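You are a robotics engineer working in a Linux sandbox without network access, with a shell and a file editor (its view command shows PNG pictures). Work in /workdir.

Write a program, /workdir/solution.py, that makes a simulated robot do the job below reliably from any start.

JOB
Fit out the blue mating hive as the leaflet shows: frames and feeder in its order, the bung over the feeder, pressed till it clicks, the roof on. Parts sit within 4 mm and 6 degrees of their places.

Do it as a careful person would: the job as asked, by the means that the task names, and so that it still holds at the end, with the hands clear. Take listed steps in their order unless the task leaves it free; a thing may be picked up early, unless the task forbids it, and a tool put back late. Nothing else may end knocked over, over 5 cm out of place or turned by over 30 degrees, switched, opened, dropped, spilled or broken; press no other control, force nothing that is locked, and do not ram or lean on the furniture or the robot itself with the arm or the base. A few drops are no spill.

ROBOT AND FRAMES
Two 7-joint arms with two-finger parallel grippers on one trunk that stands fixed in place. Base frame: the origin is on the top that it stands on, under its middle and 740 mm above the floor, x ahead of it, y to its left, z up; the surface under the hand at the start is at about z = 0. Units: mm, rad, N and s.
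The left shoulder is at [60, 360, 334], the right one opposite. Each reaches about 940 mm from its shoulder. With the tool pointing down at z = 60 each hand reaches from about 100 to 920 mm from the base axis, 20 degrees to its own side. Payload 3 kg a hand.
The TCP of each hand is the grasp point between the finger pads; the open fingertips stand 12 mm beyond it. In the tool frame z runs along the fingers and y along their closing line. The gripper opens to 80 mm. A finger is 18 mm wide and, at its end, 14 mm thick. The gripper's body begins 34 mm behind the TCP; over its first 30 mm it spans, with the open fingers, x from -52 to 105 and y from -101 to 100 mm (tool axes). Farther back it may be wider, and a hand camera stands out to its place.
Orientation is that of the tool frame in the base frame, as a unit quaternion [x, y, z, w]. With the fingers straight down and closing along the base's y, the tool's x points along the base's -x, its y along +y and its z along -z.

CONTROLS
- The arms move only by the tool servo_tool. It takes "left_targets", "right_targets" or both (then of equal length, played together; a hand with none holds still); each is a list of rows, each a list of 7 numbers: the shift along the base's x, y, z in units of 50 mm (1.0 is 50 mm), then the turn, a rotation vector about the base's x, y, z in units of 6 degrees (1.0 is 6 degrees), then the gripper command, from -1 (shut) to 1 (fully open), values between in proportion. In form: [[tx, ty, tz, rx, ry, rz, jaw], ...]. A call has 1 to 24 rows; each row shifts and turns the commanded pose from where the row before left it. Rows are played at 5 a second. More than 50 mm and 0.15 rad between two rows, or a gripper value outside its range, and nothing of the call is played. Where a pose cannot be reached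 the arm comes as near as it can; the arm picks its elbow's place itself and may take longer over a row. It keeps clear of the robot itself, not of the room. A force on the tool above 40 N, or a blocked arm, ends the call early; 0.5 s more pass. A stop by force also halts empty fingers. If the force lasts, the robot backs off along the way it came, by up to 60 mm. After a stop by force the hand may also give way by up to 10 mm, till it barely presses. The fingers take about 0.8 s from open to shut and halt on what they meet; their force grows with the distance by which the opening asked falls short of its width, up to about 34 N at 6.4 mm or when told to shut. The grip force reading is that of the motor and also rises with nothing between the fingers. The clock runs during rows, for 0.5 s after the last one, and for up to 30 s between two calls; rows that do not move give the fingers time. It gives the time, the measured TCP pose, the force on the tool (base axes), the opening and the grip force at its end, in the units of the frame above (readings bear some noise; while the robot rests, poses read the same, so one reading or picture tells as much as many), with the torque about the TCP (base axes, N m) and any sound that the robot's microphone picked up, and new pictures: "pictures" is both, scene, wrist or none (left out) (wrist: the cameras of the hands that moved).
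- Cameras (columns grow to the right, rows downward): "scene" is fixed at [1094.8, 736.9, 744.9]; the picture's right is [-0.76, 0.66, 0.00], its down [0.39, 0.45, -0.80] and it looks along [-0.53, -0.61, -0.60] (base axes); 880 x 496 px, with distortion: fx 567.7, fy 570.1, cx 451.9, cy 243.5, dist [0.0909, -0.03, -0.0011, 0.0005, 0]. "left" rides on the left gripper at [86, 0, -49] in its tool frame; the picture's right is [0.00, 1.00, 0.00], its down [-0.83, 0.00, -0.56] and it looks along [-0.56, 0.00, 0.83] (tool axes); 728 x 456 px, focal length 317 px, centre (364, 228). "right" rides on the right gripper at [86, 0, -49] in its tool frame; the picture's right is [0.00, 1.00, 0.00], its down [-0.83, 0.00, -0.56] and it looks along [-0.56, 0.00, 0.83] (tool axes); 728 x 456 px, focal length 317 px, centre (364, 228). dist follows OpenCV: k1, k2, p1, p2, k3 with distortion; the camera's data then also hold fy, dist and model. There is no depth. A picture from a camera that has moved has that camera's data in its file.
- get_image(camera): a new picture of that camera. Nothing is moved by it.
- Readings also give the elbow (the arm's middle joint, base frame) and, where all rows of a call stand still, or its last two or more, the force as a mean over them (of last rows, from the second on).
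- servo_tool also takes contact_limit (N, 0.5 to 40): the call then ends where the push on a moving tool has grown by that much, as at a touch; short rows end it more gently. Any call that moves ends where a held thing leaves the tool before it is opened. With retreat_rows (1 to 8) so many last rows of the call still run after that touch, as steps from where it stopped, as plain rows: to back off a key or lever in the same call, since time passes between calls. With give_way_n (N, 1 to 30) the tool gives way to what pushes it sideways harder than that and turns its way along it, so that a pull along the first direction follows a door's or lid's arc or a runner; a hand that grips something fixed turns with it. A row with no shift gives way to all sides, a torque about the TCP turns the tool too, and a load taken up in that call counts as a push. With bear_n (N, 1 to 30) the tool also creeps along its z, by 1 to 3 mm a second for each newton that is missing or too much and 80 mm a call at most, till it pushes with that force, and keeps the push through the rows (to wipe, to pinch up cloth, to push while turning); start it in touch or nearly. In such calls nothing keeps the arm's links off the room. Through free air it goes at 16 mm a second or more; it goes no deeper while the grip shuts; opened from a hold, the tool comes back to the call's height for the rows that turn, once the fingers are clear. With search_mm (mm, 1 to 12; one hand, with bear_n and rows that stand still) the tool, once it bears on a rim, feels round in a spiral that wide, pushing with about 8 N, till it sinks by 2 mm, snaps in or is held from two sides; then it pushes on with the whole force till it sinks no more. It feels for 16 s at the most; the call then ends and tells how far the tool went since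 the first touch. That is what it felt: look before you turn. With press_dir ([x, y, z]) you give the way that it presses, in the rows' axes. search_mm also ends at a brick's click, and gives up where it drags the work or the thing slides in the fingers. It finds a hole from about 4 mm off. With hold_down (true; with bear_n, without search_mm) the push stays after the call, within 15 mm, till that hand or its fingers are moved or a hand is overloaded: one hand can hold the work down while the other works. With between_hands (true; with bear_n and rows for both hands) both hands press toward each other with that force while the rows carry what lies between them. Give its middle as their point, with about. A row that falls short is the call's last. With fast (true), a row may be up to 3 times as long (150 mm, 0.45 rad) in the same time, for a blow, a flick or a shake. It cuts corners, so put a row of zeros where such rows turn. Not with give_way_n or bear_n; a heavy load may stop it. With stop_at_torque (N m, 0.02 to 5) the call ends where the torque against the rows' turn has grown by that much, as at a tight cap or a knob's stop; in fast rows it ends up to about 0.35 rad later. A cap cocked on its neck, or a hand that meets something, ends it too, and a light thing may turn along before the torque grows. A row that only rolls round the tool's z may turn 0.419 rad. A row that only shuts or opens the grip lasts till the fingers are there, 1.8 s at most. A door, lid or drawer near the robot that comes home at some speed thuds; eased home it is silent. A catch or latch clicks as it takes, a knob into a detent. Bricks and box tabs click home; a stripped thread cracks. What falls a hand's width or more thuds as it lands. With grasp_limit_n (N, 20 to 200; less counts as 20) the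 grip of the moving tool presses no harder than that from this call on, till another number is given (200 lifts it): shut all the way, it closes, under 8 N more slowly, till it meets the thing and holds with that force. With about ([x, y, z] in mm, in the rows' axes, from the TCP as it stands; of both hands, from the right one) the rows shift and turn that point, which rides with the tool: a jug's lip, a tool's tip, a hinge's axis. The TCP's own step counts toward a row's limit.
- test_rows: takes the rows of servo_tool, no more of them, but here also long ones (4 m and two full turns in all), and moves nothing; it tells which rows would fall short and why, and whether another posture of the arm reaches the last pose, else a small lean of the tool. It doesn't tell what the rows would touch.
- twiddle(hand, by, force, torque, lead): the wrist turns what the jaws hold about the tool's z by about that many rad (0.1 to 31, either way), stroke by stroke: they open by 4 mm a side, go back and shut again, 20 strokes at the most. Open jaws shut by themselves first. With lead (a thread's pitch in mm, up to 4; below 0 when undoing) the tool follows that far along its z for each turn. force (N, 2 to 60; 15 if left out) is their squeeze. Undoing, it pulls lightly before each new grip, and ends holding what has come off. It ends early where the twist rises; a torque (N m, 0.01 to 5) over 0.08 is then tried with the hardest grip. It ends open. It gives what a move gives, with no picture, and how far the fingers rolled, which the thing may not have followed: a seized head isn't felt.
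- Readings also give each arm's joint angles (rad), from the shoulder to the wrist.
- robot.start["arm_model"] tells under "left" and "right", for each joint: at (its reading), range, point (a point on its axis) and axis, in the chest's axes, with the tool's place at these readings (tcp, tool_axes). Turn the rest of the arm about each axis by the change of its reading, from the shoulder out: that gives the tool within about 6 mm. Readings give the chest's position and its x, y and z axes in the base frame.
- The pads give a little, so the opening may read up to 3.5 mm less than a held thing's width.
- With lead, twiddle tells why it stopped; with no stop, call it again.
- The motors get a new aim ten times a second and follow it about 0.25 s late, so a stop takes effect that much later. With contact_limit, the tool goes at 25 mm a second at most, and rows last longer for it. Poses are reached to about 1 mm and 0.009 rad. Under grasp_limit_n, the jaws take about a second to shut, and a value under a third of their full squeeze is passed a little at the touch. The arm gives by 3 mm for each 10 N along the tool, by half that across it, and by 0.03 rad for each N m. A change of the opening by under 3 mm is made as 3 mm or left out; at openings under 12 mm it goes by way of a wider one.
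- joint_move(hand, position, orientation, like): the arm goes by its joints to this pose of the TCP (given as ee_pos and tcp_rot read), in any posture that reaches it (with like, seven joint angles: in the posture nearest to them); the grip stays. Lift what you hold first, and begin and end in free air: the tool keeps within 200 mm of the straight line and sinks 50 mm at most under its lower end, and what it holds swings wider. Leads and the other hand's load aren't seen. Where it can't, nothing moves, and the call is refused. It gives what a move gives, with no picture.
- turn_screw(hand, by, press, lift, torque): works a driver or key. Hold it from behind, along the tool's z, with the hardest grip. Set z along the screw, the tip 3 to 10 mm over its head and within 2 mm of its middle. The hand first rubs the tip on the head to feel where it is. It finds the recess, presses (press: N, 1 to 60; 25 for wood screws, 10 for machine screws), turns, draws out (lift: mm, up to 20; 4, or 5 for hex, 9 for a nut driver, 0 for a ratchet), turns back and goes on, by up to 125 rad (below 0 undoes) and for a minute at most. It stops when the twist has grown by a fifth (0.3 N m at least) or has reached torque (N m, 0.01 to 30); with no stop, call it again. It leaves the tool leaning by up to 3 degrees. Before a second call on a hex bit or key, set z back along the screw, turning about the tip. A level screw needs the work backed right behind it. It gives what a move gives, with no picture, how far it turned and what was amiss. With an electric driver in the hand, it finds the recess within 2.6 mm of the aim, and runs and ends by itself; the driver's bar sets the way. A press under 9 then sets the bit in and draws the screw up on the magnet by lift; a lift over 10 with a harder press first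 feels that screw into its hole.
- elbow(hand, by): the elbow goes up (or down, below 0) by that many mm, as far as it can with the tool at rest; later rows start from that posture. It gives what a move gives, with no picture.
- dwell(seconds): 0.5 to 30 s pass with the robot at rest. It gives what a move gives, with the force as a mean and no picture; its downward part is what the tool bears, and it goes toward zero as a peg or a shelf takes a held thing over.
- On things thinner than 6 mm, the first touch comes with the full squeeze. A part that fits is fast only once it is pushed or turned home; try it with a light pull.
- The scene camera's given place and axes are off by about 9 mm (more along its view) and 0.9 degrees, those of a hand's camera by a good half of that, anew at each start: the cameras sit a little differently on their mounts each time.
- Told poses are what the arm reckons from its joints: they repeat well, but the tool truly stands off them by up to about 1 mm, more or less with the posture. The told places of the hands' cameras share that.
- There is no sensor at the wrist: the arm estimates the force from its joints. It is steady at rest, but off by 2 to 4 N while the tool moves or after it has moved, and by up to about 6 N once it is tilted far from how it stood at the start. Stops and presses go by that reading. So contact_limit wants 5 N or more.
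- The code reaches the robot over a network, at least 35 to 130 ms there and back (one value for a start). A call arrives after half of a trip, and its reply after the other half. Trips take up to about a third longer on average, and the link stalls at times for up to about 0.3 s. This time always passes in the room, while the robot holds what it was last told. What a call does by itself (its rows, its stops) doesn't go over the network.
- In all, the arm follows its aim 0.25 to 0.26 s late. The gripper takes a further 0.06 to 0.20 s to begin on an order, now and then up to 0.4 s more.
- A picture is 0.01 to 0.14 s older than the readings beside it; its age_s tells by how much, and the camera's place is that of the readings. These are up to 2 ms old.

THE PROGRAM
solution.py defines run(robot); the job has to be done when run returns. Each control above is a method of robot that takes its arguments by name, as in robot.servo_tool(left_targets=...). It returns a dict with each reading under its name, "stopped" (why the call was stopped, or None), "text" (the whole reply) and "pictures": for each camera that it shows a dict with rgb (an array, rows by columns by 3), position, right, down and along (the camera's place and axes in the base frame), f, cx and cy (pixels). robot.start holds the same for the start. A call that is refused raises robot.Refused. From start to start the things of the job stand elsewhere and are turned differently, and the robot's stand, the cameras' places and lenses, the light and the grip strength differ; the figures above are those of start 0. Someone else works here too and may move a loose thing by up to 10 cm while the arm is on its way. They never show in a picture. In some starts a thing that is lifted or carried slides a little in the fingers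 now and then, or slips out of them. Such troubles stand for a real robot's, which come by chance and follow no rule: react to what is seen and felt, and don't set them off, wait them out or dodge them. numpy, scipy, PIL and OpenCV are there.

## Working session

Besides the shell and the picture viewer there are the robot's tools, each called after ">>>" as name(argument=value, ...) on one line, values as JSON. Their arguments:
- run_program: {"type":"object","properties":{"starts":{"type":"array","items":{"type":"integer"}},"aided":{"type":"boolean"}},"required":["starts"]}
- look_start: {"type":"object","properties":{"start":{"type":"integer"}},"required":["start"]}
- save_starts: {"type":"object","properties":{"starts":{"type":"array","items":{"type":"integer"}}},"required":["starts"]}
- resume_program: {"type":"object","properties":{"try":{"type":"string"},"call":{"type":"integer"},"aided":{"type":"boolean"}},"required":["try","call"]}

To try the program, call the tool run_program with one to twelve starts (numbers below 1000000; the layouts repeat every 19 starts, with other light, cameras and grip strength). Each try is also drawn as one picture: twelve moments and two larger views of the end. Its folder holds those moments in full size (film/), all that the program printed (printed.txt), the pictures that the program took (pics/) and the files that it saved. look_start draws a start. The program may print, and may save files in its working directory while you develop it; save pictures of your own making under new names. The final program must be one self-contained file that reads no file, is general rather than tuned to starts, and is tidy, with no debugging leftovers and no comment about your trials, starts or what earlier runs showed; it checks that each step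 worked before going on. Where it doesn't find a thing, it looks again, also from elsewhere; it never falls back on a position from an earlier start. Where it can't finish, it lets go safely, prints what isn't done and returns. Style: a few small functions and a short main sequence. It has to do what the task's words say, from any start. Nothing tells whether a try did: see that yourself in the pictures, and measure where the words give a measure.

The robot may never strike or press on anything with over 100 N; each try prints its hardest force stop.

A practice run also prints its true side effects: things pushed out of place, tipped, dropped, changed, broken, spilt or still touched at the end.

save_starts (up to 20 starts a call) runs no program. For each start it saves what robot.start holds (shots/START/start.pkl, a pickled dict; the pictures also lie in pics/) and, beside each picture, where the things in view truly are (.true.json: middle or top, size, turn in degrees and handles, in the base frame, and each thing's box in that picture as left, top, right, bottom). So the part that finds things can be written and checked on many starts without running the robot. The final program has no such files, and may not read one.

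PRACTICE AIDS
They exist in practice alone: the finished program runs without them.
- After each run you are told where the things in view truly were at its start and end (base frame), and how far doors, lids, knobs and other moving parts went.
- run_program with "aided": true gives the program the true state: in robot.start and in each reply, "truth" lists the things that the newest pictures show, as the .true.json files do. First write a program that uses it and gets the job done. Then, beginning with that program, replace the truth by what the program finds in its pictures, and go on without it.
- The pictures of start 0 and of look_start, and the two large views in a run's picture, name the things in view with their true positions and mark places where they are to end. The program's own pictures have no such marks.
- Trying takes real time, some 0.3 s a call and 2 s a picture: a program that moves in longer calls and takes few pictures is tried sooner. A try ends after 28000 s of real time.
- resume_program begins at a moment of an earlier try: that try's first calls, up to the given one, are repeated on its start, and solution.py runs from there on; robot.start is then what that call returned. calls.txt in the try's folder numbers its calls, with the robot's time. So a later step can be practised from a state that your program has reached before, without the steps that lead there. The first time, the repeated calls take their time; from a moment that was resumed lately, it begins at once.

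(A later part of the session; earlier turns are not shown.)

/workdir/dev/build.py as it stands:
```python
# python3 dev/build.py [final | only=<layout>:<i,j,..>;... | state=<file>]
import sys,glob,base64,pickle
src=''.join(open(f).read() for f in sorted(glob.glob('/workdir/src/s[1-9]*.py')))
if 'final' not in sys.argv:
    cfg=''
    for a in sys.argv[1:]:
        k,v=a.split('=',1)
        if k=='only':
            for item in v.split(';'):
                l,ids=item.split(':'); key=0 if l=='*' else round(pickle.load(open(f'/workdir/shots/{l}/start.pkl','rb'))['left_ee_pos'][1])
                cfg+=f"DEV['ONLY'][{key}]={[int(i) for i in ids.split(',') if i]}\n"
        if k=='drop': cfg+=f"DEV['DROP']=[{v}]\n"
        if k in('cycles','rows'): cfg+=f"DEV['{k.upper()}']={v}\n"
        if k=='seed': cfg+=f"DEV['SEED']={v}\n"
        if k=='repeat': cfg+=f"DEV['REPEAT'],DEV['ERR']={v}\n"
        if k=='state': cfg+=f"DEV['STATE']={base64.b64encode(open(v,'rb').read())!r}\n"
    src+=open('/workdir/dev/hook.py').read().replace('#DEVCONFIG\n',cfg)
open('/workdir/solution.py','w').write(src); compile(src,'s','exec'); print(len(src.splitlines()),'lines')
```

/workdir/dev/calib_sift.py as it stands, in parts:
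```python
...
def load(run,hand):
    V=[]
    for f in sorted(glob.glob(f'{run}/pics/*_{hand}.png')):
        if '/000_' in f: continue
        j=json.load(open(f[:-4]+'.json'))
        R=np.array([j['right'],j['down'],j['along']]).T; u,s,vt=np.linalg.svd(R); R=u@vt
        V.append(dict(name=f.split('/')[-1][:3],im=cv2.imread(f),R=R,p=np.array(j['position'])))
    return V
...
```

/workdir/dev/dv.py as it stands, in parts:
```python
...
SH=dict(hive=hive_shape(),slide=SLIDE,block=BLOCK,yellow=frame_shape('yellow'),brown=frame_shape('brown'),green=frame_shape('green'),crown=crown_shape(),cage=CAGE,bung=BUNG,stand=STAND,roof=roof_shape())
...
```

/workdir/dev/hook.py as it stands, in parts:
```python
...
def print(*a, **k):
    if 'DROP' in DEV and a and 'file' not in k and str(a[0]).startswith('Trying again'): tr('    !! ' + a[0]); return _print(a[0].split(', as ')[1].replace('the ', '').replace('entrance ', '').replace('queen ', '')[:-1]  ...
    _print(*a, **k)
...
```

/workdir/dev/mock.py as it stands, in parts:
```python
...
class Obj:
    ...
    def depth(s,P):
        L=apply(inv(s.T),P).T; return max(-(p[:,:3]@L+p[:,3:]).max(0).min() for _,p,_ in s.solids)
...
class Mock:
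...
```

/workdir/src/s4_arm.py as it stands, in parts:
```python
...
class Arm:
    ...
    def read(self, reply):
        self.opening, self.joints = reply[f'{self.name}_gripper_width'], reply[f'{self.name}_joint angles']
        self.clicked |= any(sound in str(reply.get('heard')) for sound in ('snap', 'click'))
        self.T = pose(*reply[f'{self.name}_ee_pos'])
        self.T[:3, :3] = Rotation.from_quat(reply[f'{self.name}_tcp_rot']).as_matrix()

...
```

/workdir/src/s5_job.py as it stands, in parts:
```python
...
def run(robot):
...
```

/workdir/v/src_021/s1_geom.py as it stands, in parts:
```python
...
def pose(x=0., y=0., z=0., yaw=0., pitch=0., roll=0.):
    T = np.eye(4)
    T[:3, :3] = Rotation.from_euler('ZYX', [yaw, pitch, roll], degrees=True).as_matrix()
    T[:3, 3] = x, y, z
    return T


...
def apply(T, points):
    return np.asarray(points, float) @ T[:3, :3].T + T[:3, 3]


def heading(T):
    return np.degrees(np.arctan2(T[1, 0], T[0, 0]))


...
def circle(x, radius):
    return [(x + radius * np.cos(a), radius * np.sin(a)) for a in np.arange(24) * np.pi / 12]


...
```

View /workdir/v/a.png

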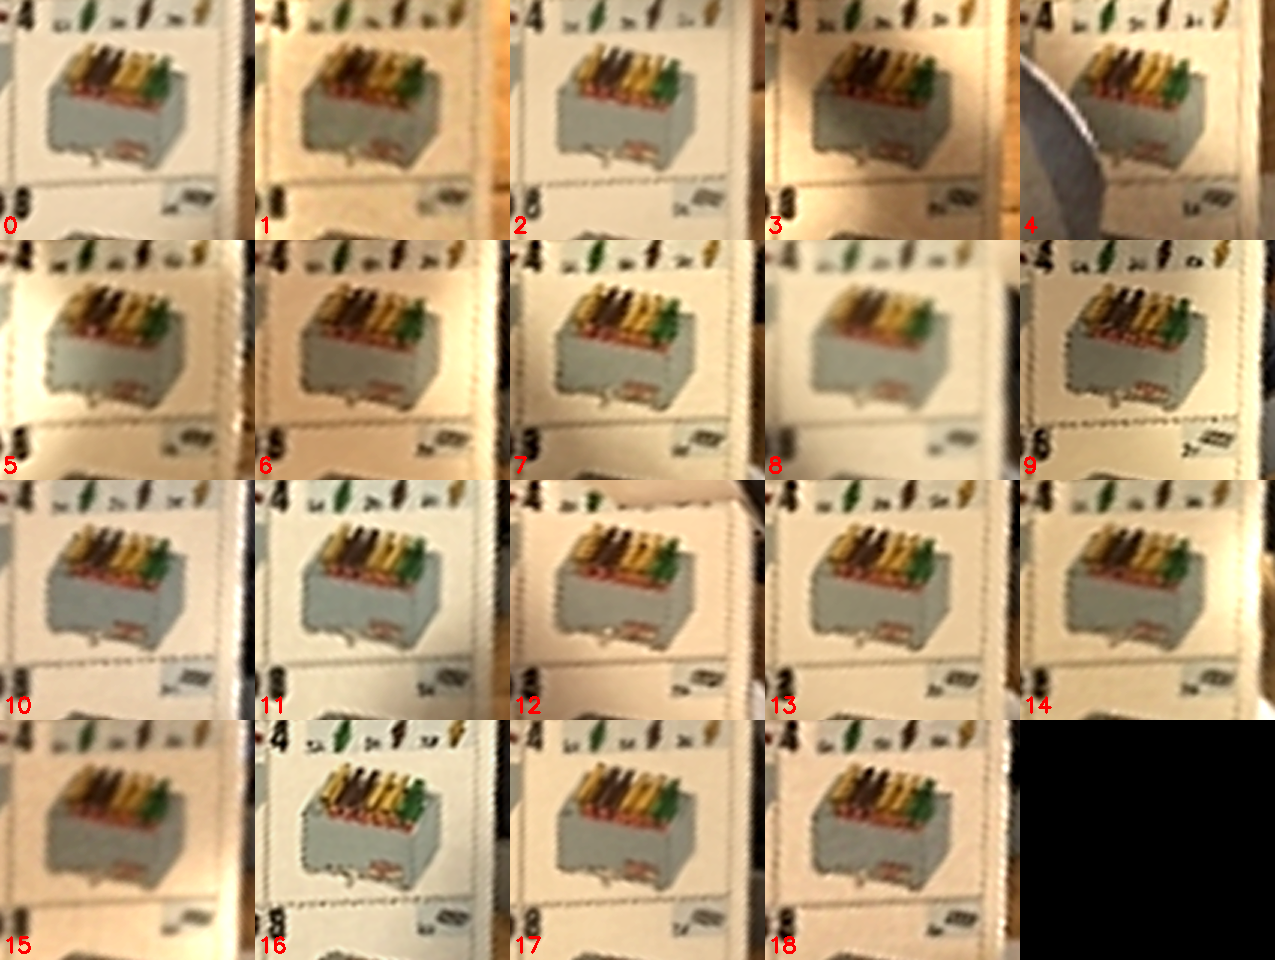

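```bash
cd /workdir; cat dev/mock.py
```

```text
# kinematic mock of the robot, for logic checks only
exec(open('/workdir/dev/dv.py').read())
cv2.setNumThreads(1)
BLUE,WOOD,DARK,WHITE=(110,145,165),(195,135,70),(25,22,20),(235,222,195)
def model(n):
    if n=='hive':
        S=[(b,BLUE) for b in [box(-134,134,-78,-69.3,12,157),box(-134,134,69.3,78,12,157),box(-134,-124.8,-78,78,12,157),box(124.8,134,-78,78,12,157)]]
        S+=[(b,(85,115,130)) for b in [box(-133,133,-77.9,-58,12,138),box(-133,133,58,77.9,12,138),box(-133,-118,-77,77,12,149),box(118,133,-77,77,12,149)]]
        S+=[(box(x+9.5,x+26.5 if x<90 else 120,*sorted((58.1*e,69*e)),130,149),(100,130,150)) for x in range(-126,91,36) for e in (-1,1)]
        return S+[(box(-130,130,-70,70,12.5,20),(90,80,70)),(box(-76.2,76.2,-78.05,-77,20.2,29.5),DARK),(box(34.6,105.8,-78.05,-77,44,61.6),DARK),(box(28.4,112,-95.5,-78,38,44),WOOD)]
    if n=='slide': return [(b,WHITE) for b in [prism(tongue(75.5,130,3.4,8),0,7.2),box(-40,40,-5,0,0,13),box(-6,6,-46,-5,0,21.5)]]
    if n=='block': return [(b,(180,62,44)) for b in [prism(tongue(35,19,2.6,3),9.5,13),prism(tongue(35,16.6,2.6,1),9.5,16),box(-35,10,0,18.5,0,9.5),box(26,35,0,18.5,0,9.5),box(-38.8,38.8,-4,0,9.5,20),box(-6,6,-28.8,-4,0,17.8)]]
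    if n in('yellow','brown','green'):
        c=dict(yellow=(235,195,80),brown=(90,56,38),green=(75,130,60))[n]; t=11.8 if n=='green' else 8
        return [(box(-9,9,-67,67,-10,0),c),(box(-t,t,-53,53,-94,-11.5 if t>8 else -10),tuple(.6*np.array(c)))]+[(box(-5.35,5.35,-19.8,19.8,-5,.05),(5,15,5))]*(t>8)
    if n=='crown':
        ring=[prism([a[:2],b[:2],d[:2],c[:2]],0,8) for (a,b),(c,d) in zip(loop(circle(90,13),0),loop(circle(90,25),0))]
        return [(b,WOOD) for b in ring+[box(*xs,-68.5,68.5,0,8) for xs in ((-124,-43),(-29,76),(104,124))]+[box(-124,124,*ys,0,8) for ys in ((-68.5,-17.5),(17.5,68.5))]]+[(box(11.3,25.8,-34,34,8,28),(170,112,58))]
    if n=='cage': return [(b,(225,105,35)) for b in [box(-6.5,6.5,-17,17,0,52.5),box(-11,11,-22,22,52.5,55.4),box(-6.2,6.2,-16,16,55.4,72)]]
    if n=='bung': return [(cone(8,20,17,17),(85,52,33)),(cone(20,22,17,15.7),(85,52,33)),(cone(0,8,11,12.5),(150,95,50))]
    if n=='stand': return [(b+[40,0,0],c) for b,c in [(box(-35,35,-24,24,0,66),(180,112,55)),(box(-120,40,-28,28,10,18),(150,95,48)),(box(-135,135,-190,35,0,10),(85,82,62)),(box(-17.5,17.5,-7,7,65,66.05),DARK)]]
    if n=='roof': return [(prism([(-92,22),(92,22),(92,24),(0,57),(-92,24)],-146,146,YZ),(135,118,92)),(box(-60,60,-7.7,7.7,54,78),WOOD),(box(-140,140,-86,86,0,22),BLUE)]
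    if n=='rack': return [(box(-142,102,55,71,-116,-10),(160,100,50)),(box(-142,102,-71,-55,-116,-10),(160,100,50))]
    if n=='leaflet': return [(prism([(-96,0),(96,0),(70,265)],-210,210,YZ),WHITE)]
    if n=='mat': return [(box(-140,140,-80,80,0,10),(85,82,62))]
    if n=='finger': return [(box(-9,9,0,14,-3,12),(30,28,26)),(prism([(0,-3),(14,-3),(29,-30),(4,-30)],-11,11,YZ),(170,160,150))]
class Obj:
    def __init__(s,n,T):
        s.n,s.T,s.host=n,T,None; s.solids=[(b.reshape(-1,3),np.unique(ConvexHull(b.reshape(-1,3)).equations.round(6),axis=0),np.array(c,np.float32)) for b,c in model(n)]
    def depth(s,P):
        L=apply(inv(s.T),P).T; return max(-(p[:,:3]@L+p[:,3:]).max(0).min() for _,p,_ in s.solids)
U,Vv=np.meshgrid((np.arange(728)-363.5)/317,(np.arange(456)-227.5)/317); RAY=np.dstack([U,Vv,np.ones_like(U)]).astype(np.float32)
def render(objs,eye,rng):
    d=RAY@eye[2,:3].astype(np.float32); Z=np.where(d<-1e-3,-eye[2,3]/np.minimum(d,-1e-3),1e5).astype(np.float32); im=np.empty((456,728,3),np.float32); im[:]=(170,122,68)
    for o in objs:
        E=inv(o.T)@eye
        for c,p,col in o.solids:
            q=apply(inv(E),c)
            if (q[:,2]<5).all(): continue
            if (q[:,2]<5).any(): a,b=np.array([0,0]),np.array([728,456])
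            else:
                px=q[:,:2]/q[:,2:]*317+(363.5,227.5); a=np.maximum(px.min(0)-1,0).astype(int); b=np.minimum(px.max(0)+2,(728,456)).astype(int)
            if (b<=a).any(): continue
            sl=np.s_[a[1]:b[1],a[0]:b[0]]; R=RAY[sl]; n=(p[:,:3]@E[:3,:3]).astype(np.float32); off=(p[:,:3]@E[:3,3]+p[:,3]).astype(np.float32)
            ent=np.zeros(R.shape[:2],np.float32); lv=np.full(R.shape[:2],1e9,np.float32); face=np.zeros(R.shape[:2],np.int8)
            for k in range(len(p)):
                s=R[0,:,0]*n[k,0]+(R[:,0,1]*n[k,1]+n[k,2]+1e-9)[:,None]; s[s==0]=1e-9; t=-off[k]/s
                m=(s<0)&(t>ent); ent[m]=t[m]; face[m]=k; lv=np.where(s>0,np.minimum(lv,t),lv)
            m=(ent<lv)&(ent<Z[sl])&(ent>1); N=p[:,:3]@o.T[:3,:3].T; sh=(.68+.32*N@[.25,.35,.9]).astype(np.float32)
            Z[sl][m]=ent[m]; im[sl][m]=col*sh[face[m]][:,None]
    return (cv2.GaussianBlur(im,(0,0),.8)+rng.normal(0,1.5,im.shape).astype(np.float32)).clip(0,255).astype(np.uint8)
HANDLE=dict(hive=((0,68,125),20),slide=((0,-30,12),12),block=((0,-19,10),12),yellow=((0,0,-4),18),brown=((0,0,-4),18),green=((0,0,-4),18),crown=((18.5,0,20),14.5),cage=((0,0,65),12.4),bung=((0,0,16),34),roof=((0,0,68),15.5))
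class Mock:
    class Refused(Exception): pass
    def __init__(s,start,hook=None):
        s.rng=np.random.default_rng(start); d=pickle.load(open(f'/workdir/shots/{start%19}/start.pkl','rb')); s.t=0; s.calls=0; s.pics=0; s.hook=hook; s.notes=[]
        s.objs=[Obj(n,T) for n,T in truth(start)]; s.by={o.n:o for o in s.objs}
        s.objs+=[Obj('rack',s.by['green'].T.copy()),Obj('mat',pose(595,s.by['slide'].T[1,3]+90,0,90)),Obj('mat',s.by['crown'].T@pose(-30,10,-10))]; s.objs+=[Obj('leaflet',pose(219,s.by['stand'].T[1,3]-45,0,90))]; s.fing=[Obj('finger',np.eye(4)) for _ in range(2)]
        s.A={}
        for h,side in (('left',1),('right',-1)):
            s.A[h]=dict(side=side,cmd=tool(*d[h+'_ee_pos']),T=tool(*d[h+'_ee_pos']),w=80.,load=None,yaw=0.,mount=CAMERA@twist(s.rng.normal(0,1,6)*[3,3,8,.35,.35,.35]))
        s.start=s.reply(None); s.start['pictures']={h:s.picture(h,False) for h in s.A}
    def note(s,*a):
        t=' '.join(map(str,a))
        if not s.notes or s.notes[-1]!=t: s.notes.append(t); print('   MOCK t=%.0f'%s.t,t)
    def picture(s,h,draw=True):
        a=s.A[h]; E=a['T']@CAMERA
        for f,turn in zip(s.fing,(0,180)): f.T=a['T']@pose(yaw=turn)@pose(y=a['w']/2)
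        s.last=render(s.objs+s.fing,a['T']@a['mount'],s.rng) if draw else None
        return dict(rgb=s.last,position=E[:3,3],right=E[:3,0],down=E[:3,1],along=E[:3,2],f=317.,cx=364.,cy=228.)
    def get_image(s,camera): s.t+=.1; s.pics+=1; return dict(pictures={camera:s.picture(camera)})
    def reply(s,stopped,text=''):
        r=dict(stopped=stopped,text=text,time_s=s.t,heard=text or None)
        for h,a in s.A.items():
            b=np.degrees(np.arctan2(a['T'][1,3]-360*a['side'],a['T'][0,3]-60))
            r.update({h+'_ee_pos':a['T'][:3,3].round(1),h+'_tcp_rot':Rotation.from_matrix(a['T'][:3,:3]).as_quat().round(3),h+'_gripper_width':a['w']-(.5 if a['load'] else 0),h+'_force':[0,0,0],h+'_ft_torque':[0,0,0],h+'_grip_force':0,h+'_joint angles':[0]*6+[a['side']*np.radians(a['yaw']-b)]})
        return r
    def moveobj(s,o,T):
        D=T@inv(o.T); o.T=T
        for q in s.objs:
            if q.host is o: s.moveobj(q,D@q.T)
    def seats(s,o):
        H,C=s.by['hive'],s.by['crown']
        if o.n in('yellow','brown','green'): return H,[pose(x,0,150,y) for x in range(-90,91,36) for y in (0,180)]
        return dict(slide=(H,[pose(0,-78,21.3)]),block=(H,[pose(70.2,-78,44.8)]),crown=(H,[pose(z=150)]),cage=(C,[pose(-36,0,-44.5,y) for y in (0,180)]),bung=(C,[pose(90)]),roof=(H,[pose(z=146,yaw=y) for y in (0,180)]),hive=(H,[]))[o.n]
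    def release(s,o):
        H,S=s.seats(o)
        for seat in S:
            e=untwist(inv(H.T@seat)@o.T)
            if norm(e[:3])<17 and (norm(e[3:])<6 or o.n=='bung'):
                s.note('seat',o.n,seat[0,3],e.round(1)); o.host=H; o.T=H.T@seat@pose(y=min(0,e[1]) if o.n in('slide','block') else 0); return
        z=FLOOR[o.n] if o.n not in('yellow','brown','green','bung','cage') else o.T[2,3]
        if o.n=='block' and s.by['crown'].depth(apply(o.T,[[0,0,0]])*[1,1,0]+[0,0,14])>0: z=18
        s.note('down',o.n,o.T[:3,3].round(0),round(heading(o.T)),'drop %.1f'%(o.T[2,3]-z)); s.moveobj(o,pose(*o.T[:2,3],z,heading(o.T)))
    def servo_tool(s,left_targets=None,right_targets=None,fast=False,contact_limit=None,bear_n=None,search_mm=None,**kw):
        h='left' if left_targets else 'right'; a=s.A[h]; rows=left_targets or right_targets; s.calls+=1; s.t+=.6; assert len(rows)<=24; json.dumps(rows); stopped=None
        for r in rows:
            r=np.array(r); k=3 if fast else 1; assert norm(r[:3])<=k and norm(r[3:6])*6<=8.59*k and abs(r[6])<=1,r
            T=a['cmd'].copy(); T[:3,3]+=r[:3]*50; T[:3,:3]=twist(np.r_[0,0,0,r[3:6]*6])[:3,:3]@T[:3,:3]; a['cmd']=T
            s.t+=max(.2,norm(r[:3])*2 if contact_limit else 0); old=a['T']
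            if norm(r[:6])>1e-6: a['T']=T@twist(s.rng.normal(0,1,6)*[.15,.15,.15,.05,.05,.05])
            a['yaw']+=wrap(tool_angles(T)[0]-a['yaw']); sh=np.array([60,360*a['side'],334]); rel=a['side']*(a['yaw']-np.degrees(np.arctan2(T[1,3]-sh[1],T[0,3]-60)))
            x,y,z=apply(inv(T),sh); span=np.hypot(np.hypot(x,y)-88,z+207)
            if not -209<rel<119: s.note('!!wrist',h,round(rel,-1))
            if not 180<span<715: s.note('!!reach',h,round(span,-1))
            if norm(T[:3,3]-s.A['left' if h=='right' else 'right']['T'][:3,3])<330: s.note('!!arms near')
            if a['load']:
                o=a['load']; s.moveobj(o,a['T']@a['grip']); P=apply(o.T,SH[o.n].points); H,S=s.seats(o)
                for q in s.objs:
                    if q is not o and q.host is not o and q.depth(P)>2.5 and not any(norm(apply(inv(H.T@seat),o.T[:3,3])[[0,2] if o.n in('slide','block') else [0,1]])<3 for seat in S) and not(q.n=='stand' and o.n=='cage'): s.note('!!load hits',o.n,q.n)
            w=(r[6]+1)*40
            if abs(w-a['w'])>.5 and (w>a['w'] or not a['load']):
                if norm(r[:6])<1e-6: s.t+=.5
                if a['load']: o=a['load']; a['load']=None; s.release(o)
                elif w<a['w']:
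                    for o in s.objs:
                        if o.n in HANDLE:
                            c,wd=HANDLE[o.n]; p=apply(inv(a['T'])@o.T,c)
                            if abs(p[0])<15 and abs(p[1])<(a['w']-wd)/2+.1 and -6<p[2]<14 and w<wd:
                                G=inv(a['T'])@o.T; ax=G[:3,1 if o.n in('hive','roof') else 0]; ax=ax*np.sign(ax[1])
                                F=pose(*p)@(twist(np.r_[0,0,0,np.degrees(np.cross(ax,[0,1,0]))]) if o.n!='bung' else np.eye(4))@pose(*-p)
                                a['grip']=pose(y=-p[1])@F@G; a['load']=o; o.host=None; w=wd; s.note('grip',h,o.n,p.round(1),tool_angles(T).round(0)); break
                a['w']=w
            P=np.vstack([apply(a['T'],np.vstack([HAND.points,finger_points(a['w'])])),Arm.wrist(type('A',(),dict(shoulder=sh)),a['T'])])
            if P[:,2].min()<3: s.note('!!table')
            for q in s.objs:
                if q is not a['load'] and (dq:=q.depth(P))>0:
                    if q.n in('slide','block') and q.host and a['w']<1:
                        while q.depth(P)>0 and apply(inv(q.host.T),q.T[:3,3])[1]<-78: q.T=q.T@pose(y=.2)
                    elif dq>.7: s.note('!!hand hits',q.n)
            if s.hook and (stopped:=s.hook(s,a)): break
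        return s.reply(stopped,'a click' if bear_n and bear_n>20 else '')
    def joint_move(s,**k): s.t+=1.5; return s.reply(None)
    def dwell(s,seconds): s.t+=seconds; return s.reply(None)
if __name__=='__main__':
    for st in map(int,sys.argv[1:]):
        print('== start',st); m=Mock(st); t=time.time(); run(m)
        print('END',st,'sim %.0f calls %d pics %d real %.0f'%(m.t,m.calls,m.pics,time.time()-t),'seated',sum(o.host is not None for o in m.objs),'warn',sum('!!' in n for n in m.notes)); cv2.imwrite('/workdir/v/mock.png',m.last[...,::-1])
```

```bash
cd /workdir; python3 dev/build.py; cp -r src v/src_022; cat > v/t76.py <<'EOF'
import json,pickle,numpy as np
names=['hive body','floor slide','entrance block','frame feeder','crown board','queen cage','cork bung','hive roof','left hive board','front hive board','right hive board','hive leaflet']
for l in range(19):
    T={}
    for c in ('scene','left','right'):
        for t in json.load(open(f'shots/{l}/pics/000_{c}.true.json'))['things']: T[t['name']]=t
    y0=pickle.load(open(f'shots/{l}/start.pkl','rb'))['left_ee_pos'][1]
    print(f'{l:2d}',' | '.join('%3d %4d %4d'%(*T[n]['centre'][:2],T[n]['yaw']) if n in T else ' '*13 for n in names))
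EOF
echo "   hive | slide | block | feeder | crown | cage | bung | roof | lboard | fboard | rboard | leaflet"; python3 v/t76.py
```

```text
1489 lines
   hive | slide | block | feeder | crown | cage | bung | roof | lboard | fboard | rboard | leaflet
 0 410   -4   90 | 612  -42  -97 | 620  115    1 | 425  334   98 | 601  441   90 | 628 -197 -175 | 488 -191   90 | 536 -438  -76 |               | 600    2   90 | 517  326   98 |              
 1 392  190   92 | 591  166   -6 | 610  308   84 | 391  553   87 | 570  524   87 | 632   -1 -128 | 473  -29   96 | 571 -252  139 | 524 -132   96 | 595  211   84 | 480  529   87 |              
 2 416  -93   90 | 612 -145    2 | 612   -1   92 | 393  247   92 | 602  291   98 | 649 -331   85 | 486 -342   96 | 494 -543   94 | 536 -445   96 | 611  -99   92 | 484  230   92 |              
 3 401  215   90 | 598  139 -175 | 602  287   90 | 392  541  108 | 569  578  108 | 621  -26   69 | 458  -45  101 | 527 -187 -169 | 519 -143  101 | 597  189   90 | 483  550  108 |              
 4 383  235   88 | 639  157  107 | 605  312   92 | 390  541   91 | 546  569  -87 | 598 -153  -56 | 439  -51   94 | 444 -260   94 | 486 -156   94 | 604  214   92 | 480  522   91 |              
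 5 307  277  179 | 580  168  -10 | 647  302 -157 | 401  544   90 | 603  520   96 | 568  -49   93 | 478  -54   93 | 526 -203 -177 | 523 -159   93 | 588  213   80 | 491  523   90 |              
 6 412  247   88 | 608  133    2 | 629  294  -12 | 394  589   95 | 575  585   95 | 579  -30   95 | 489  -37   95 | 596 -260  128 | 537 -142   95 |               | 486  577   95 | 219  -68   88
 7 389  218   91 | 619  130   96 | 671  277 -124 | 417  533  101 | 598  547  101 | 638 -107  -90 | 487  -61   80 | 519 -253  -24 | 508 -174   80 | 599  193   85 | 509  530  101 |              
 8 371  250   92 | 572  193   -3 | 651  331   83 | 353  632   84 | 530  592   84 | 604   15   36 | 451   -5   92 | 487 -213  122 | 495 -112   92 | 575  239   87 | 440  602   84 |              
 9 397  239   86 | 597  101 -176 | 645  265  160 | 419  551   89 | 598  528   89 | 613  -69  -14 | 434  -76  100 | 557 -217 -172 | 492 -176  100 | 598  168   91 | 508  529   89 |              
10 396  236   88 | 613  128    3 | 610  272   93 | 413  558   91 | 593  542   91 | 627  -17   17 | 457  -31   93 | 594 -216  -85 | 503 -137   93 | 610  174   93 | 503  540   91 |              
11 404   12   91 | 615  -55    1 | 617   89   91 | 402  378   75 | 571  313   75 | 644 -215  -75 | 473 -242   91 | 474 -453  -78 |               | 614   -9   91 | 484  336   75 |              
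12 404  231   89 | 600  156    0 | 605  300   90 | 444  544   90 | 624  523   90 | 662   17 -134 | 496   -2   88 | 567 -197   94 | 532 -111   88 | 600  202   90 |               | 215  -85   89
13 389  241   89 | 588  121   -5 | 605  264   85 | 314  651   70 | 514  592 -114 | 641  -28   16 | 458  -54   90 | 546 -259   82 | 498 -162   90 | 591  167   85 | 391  601   70 |              
14 395  238   91 | 610  171    7 | 598  314   97 | 394  560  100 | 575  571  100 | 643   21   85 | 480   11   88 | 507 -225 -109 | 517  -98   88 |               | 486  556  100 | 219  -86   91
15 320  279  -18 | 588  171   -1 | 675  328    7 | 384  581   94 | 544  636   94 | 651  -33  175 | 499  -45   87 | 525 -257  -61 | 533 -155   87 | 588  217   89 | 476  568   94 |              
16 397  -12   93 | 593  -41   -4 | 609  102   86 | 388  362   97 | 591  372   89 | 583 -245   84 | 493 -235   84 | 517 -391  174 |               | 596    5   86 | 479  354   97 |              
17 393  -21   93 | 614  -56    2 | 614   88   92 | 403  395   84 | 603  400   78 | 641 -244 -159 | 477 -261   91 | 521 -411 -179 |               | 612  -10   92 | 490  366   84 |              
18 331  277  169 | 616  138  -83 | 556  279 -107 | 405  574  101 | 585  590  101 | 549  -37   92 | 459  -40   92 | 564 -202  176 | 504 -147   92 | 593  178   91 | 497  572  101 |              
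```

```bash
cd /workdir; sed -n 1,40p dev/dv.py; cat > dev/mockr.py <<'EOF'
# the mock on made-up layouts
import sys; args=sys.argv[1:]; sys.argv=sys.argv[:1]
exec(open('/workdir/dev/mock.py').read().split("if __name__")[0])
def hull(o,T,grow=0,skip=()):
    P=np.vstack([apply(T,c)[:,:2] for k,(c,_,_) in enumerate(o.solids) if k not in skip])
    P=(P[:,None]+grow*np.array(circle(0,1))[None]).reshape(-1,2)
    return cv2.convexHull(P.astype(np.float32))
def shuffle(m,rng):
    moved=[]
    for n,prob,dx,dy in (('hive',.8,(-100,20),(-50,60)),('slide',.6,(-25,35),(-30,30)),('block',.6,(-50,60),(-30,40)),('crown',.5,(-40,15),(-50,100)),('cage',.6,(-40,40),(-100,40)),('roof',.7,(-50,60),(-40,40))):
        o=m.by[n]
        if rng.random()>prob or (n=='cage' and o.T[2,3]>10.5 and m.by['stand'].depth(o.T[None,:3,3]+[0,0,20])>0): continue
        mid=SH[n].middle*[1,1,0]; c=apply(o.T,mid)
        for _ in range(300):
            T=pose(c[0]+rng.uniform(*dx),c[1]+rng.uniform(*dy),o.T[2,3],rng.uniform(-180,180))@pose(*-mid); x=apply(T,mid)[0]
            if x>680 or x<300: continue
            others=[hull(q,q.T,0,(2,) if q.n=='stand' and n!='hive' else ()) for q in m.objs if q is not o and q.n not in ('bung',) and (n=='hive' or q.n!='mat')]
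            if all(cv2.intersectConvexConvex(hull(o,T,12),h)[0]<1 for h in others): o.T=T; moved.append(f'{n} {apply(T,mid)[:2].round()} {heading(T):.0f}'); break
    return moved
if __name__=='__main__':
  for st in map(int,args):
    m=Mock(st); print('== layout',st,st%19,shuffle(m,np.random.default_rng(st+1000)),flush=True); t=time.time(); run(m)
    print('END',st,'sim %.0f calls %d pics %d real %.0f'%(m.t,m.calls,m.pics,time.time()-t),'seated',sum(o.host is not None for o in m.objs),'warn',sum('!!' in n for n in m.notes),flush=True)
EOF
export OMP_NUM_THREADS=1; nohup nice -n 15 python3 dev/mockr.py $(seq 200 229) > v/r1.txt 2>&1 &
sleep 45; cat v/r1.txt
```

```text
# dev helpers on top of the solution's source parts
import sys,json,glob,pickle,time,os
for _f in sorted(glob.glob('/workdir/src/s[1-9]*.py')): exec(compile(open(_f).read(),_f,'exec'))
np.set_printoptions(suppress=True,linewidth=200,precision=2)
def loadpic(f):
    j=json.load(open(f[:-4]+'.json')); j['rgb']=cv2.imread(f)[...,::-1]; return j
CAMERA=pose(86,0,-49,90,0,-34.3)
def mkview(j,mount=np.eye(4),opening=80):
    told=pose(*j['position']); told[:3,:3]=Rotation.from_matrix(np.array([j['right'],j['down'],j['along']]).T).as_matrix()
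    return View(j,told@inv(CAMERA),CAMERA@mount,opening)
def loadviews(run,mounts=None,opening=80,first=False):
    V={}
    for f in sorted(glob.glob(f'{run}/pics/*.png')):
        n,h=f.split('/')[-1][:-4].split('_')
        if h=='scene' or (n=='000' and not first): continue
        v=mkview(loadpic(f),mounts[h] if mounts else np.eye(4),opening); v.hand=h; V[int(n),h[0]]=v
    return V
def mounts0():
    cal=pickle.load(open('/workdir/runs/003_start0/cal.pkl','rb'))
    return {h:twist(np.r_[x[:3],np.degrees(x[3:6])]) for h,x in cal.items()}
def untwist(T): return step_between(np.eye(4),T)
def draw(v,items,crop=True,sc=2,eye=None,blockers=(),r=1):
    eye=v.eye if eye is None else eye
    im=cv2.resize((255*(v.rgb[...,::-1]/255)**.7).astype(np.uint8),None,fx=sc,fy=sc,interpolation=cv2.INTER_CUBIC); A=[np.zeros((0,2))]
    for k,(sh,T) in enumerate(items):
        i,px,n,o=visible_edges(v,eye,sh,T,[*items[:k],*items[k+1:],*blockers]); A.append(px)
        for p in px: cv2.circle(im,tuple(((p+.5)*sc*16-8).astype(int)),int(16*r),[(255,255,0),(255,0,255),(0,255,0)][k%3],-1,cv2.LINE_AA,4)
    A=np.vstack(A)
    if crop and len(A):
        a=np.maximum(A.min(0)-12,0)*sc; b=(A.max(0)+12)*sc; im=im[int(a[1]):int(b[1]),int(a[0]):int(b[0])]
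    return im
def stack(ims,horiz=False):
    if horiz: return stack([i.transpose(1,0,2) for i in ims]).transpose(1,0,2)
    w=max(i.shape[1] for i in ims)
    return np.vstack([np.pad(i,((0,4),(0,w-i.shape[1]),(0,0))) for i in ims])
def flow(ims,W=1500):
    rows=[[]]
    for i in ims:
        if rows[-1] and sum(j.shape[1]+4 for j in rows[-1])+i.shape[1]>W: rows.append([])
        rows[-1].append(i)
== layout 200 10 ['hive [304. 272.] -178', 'slide [595. 136.] 65', 'cage [621.   3.] 50', 'roof [ 581. -246.] -7']
```

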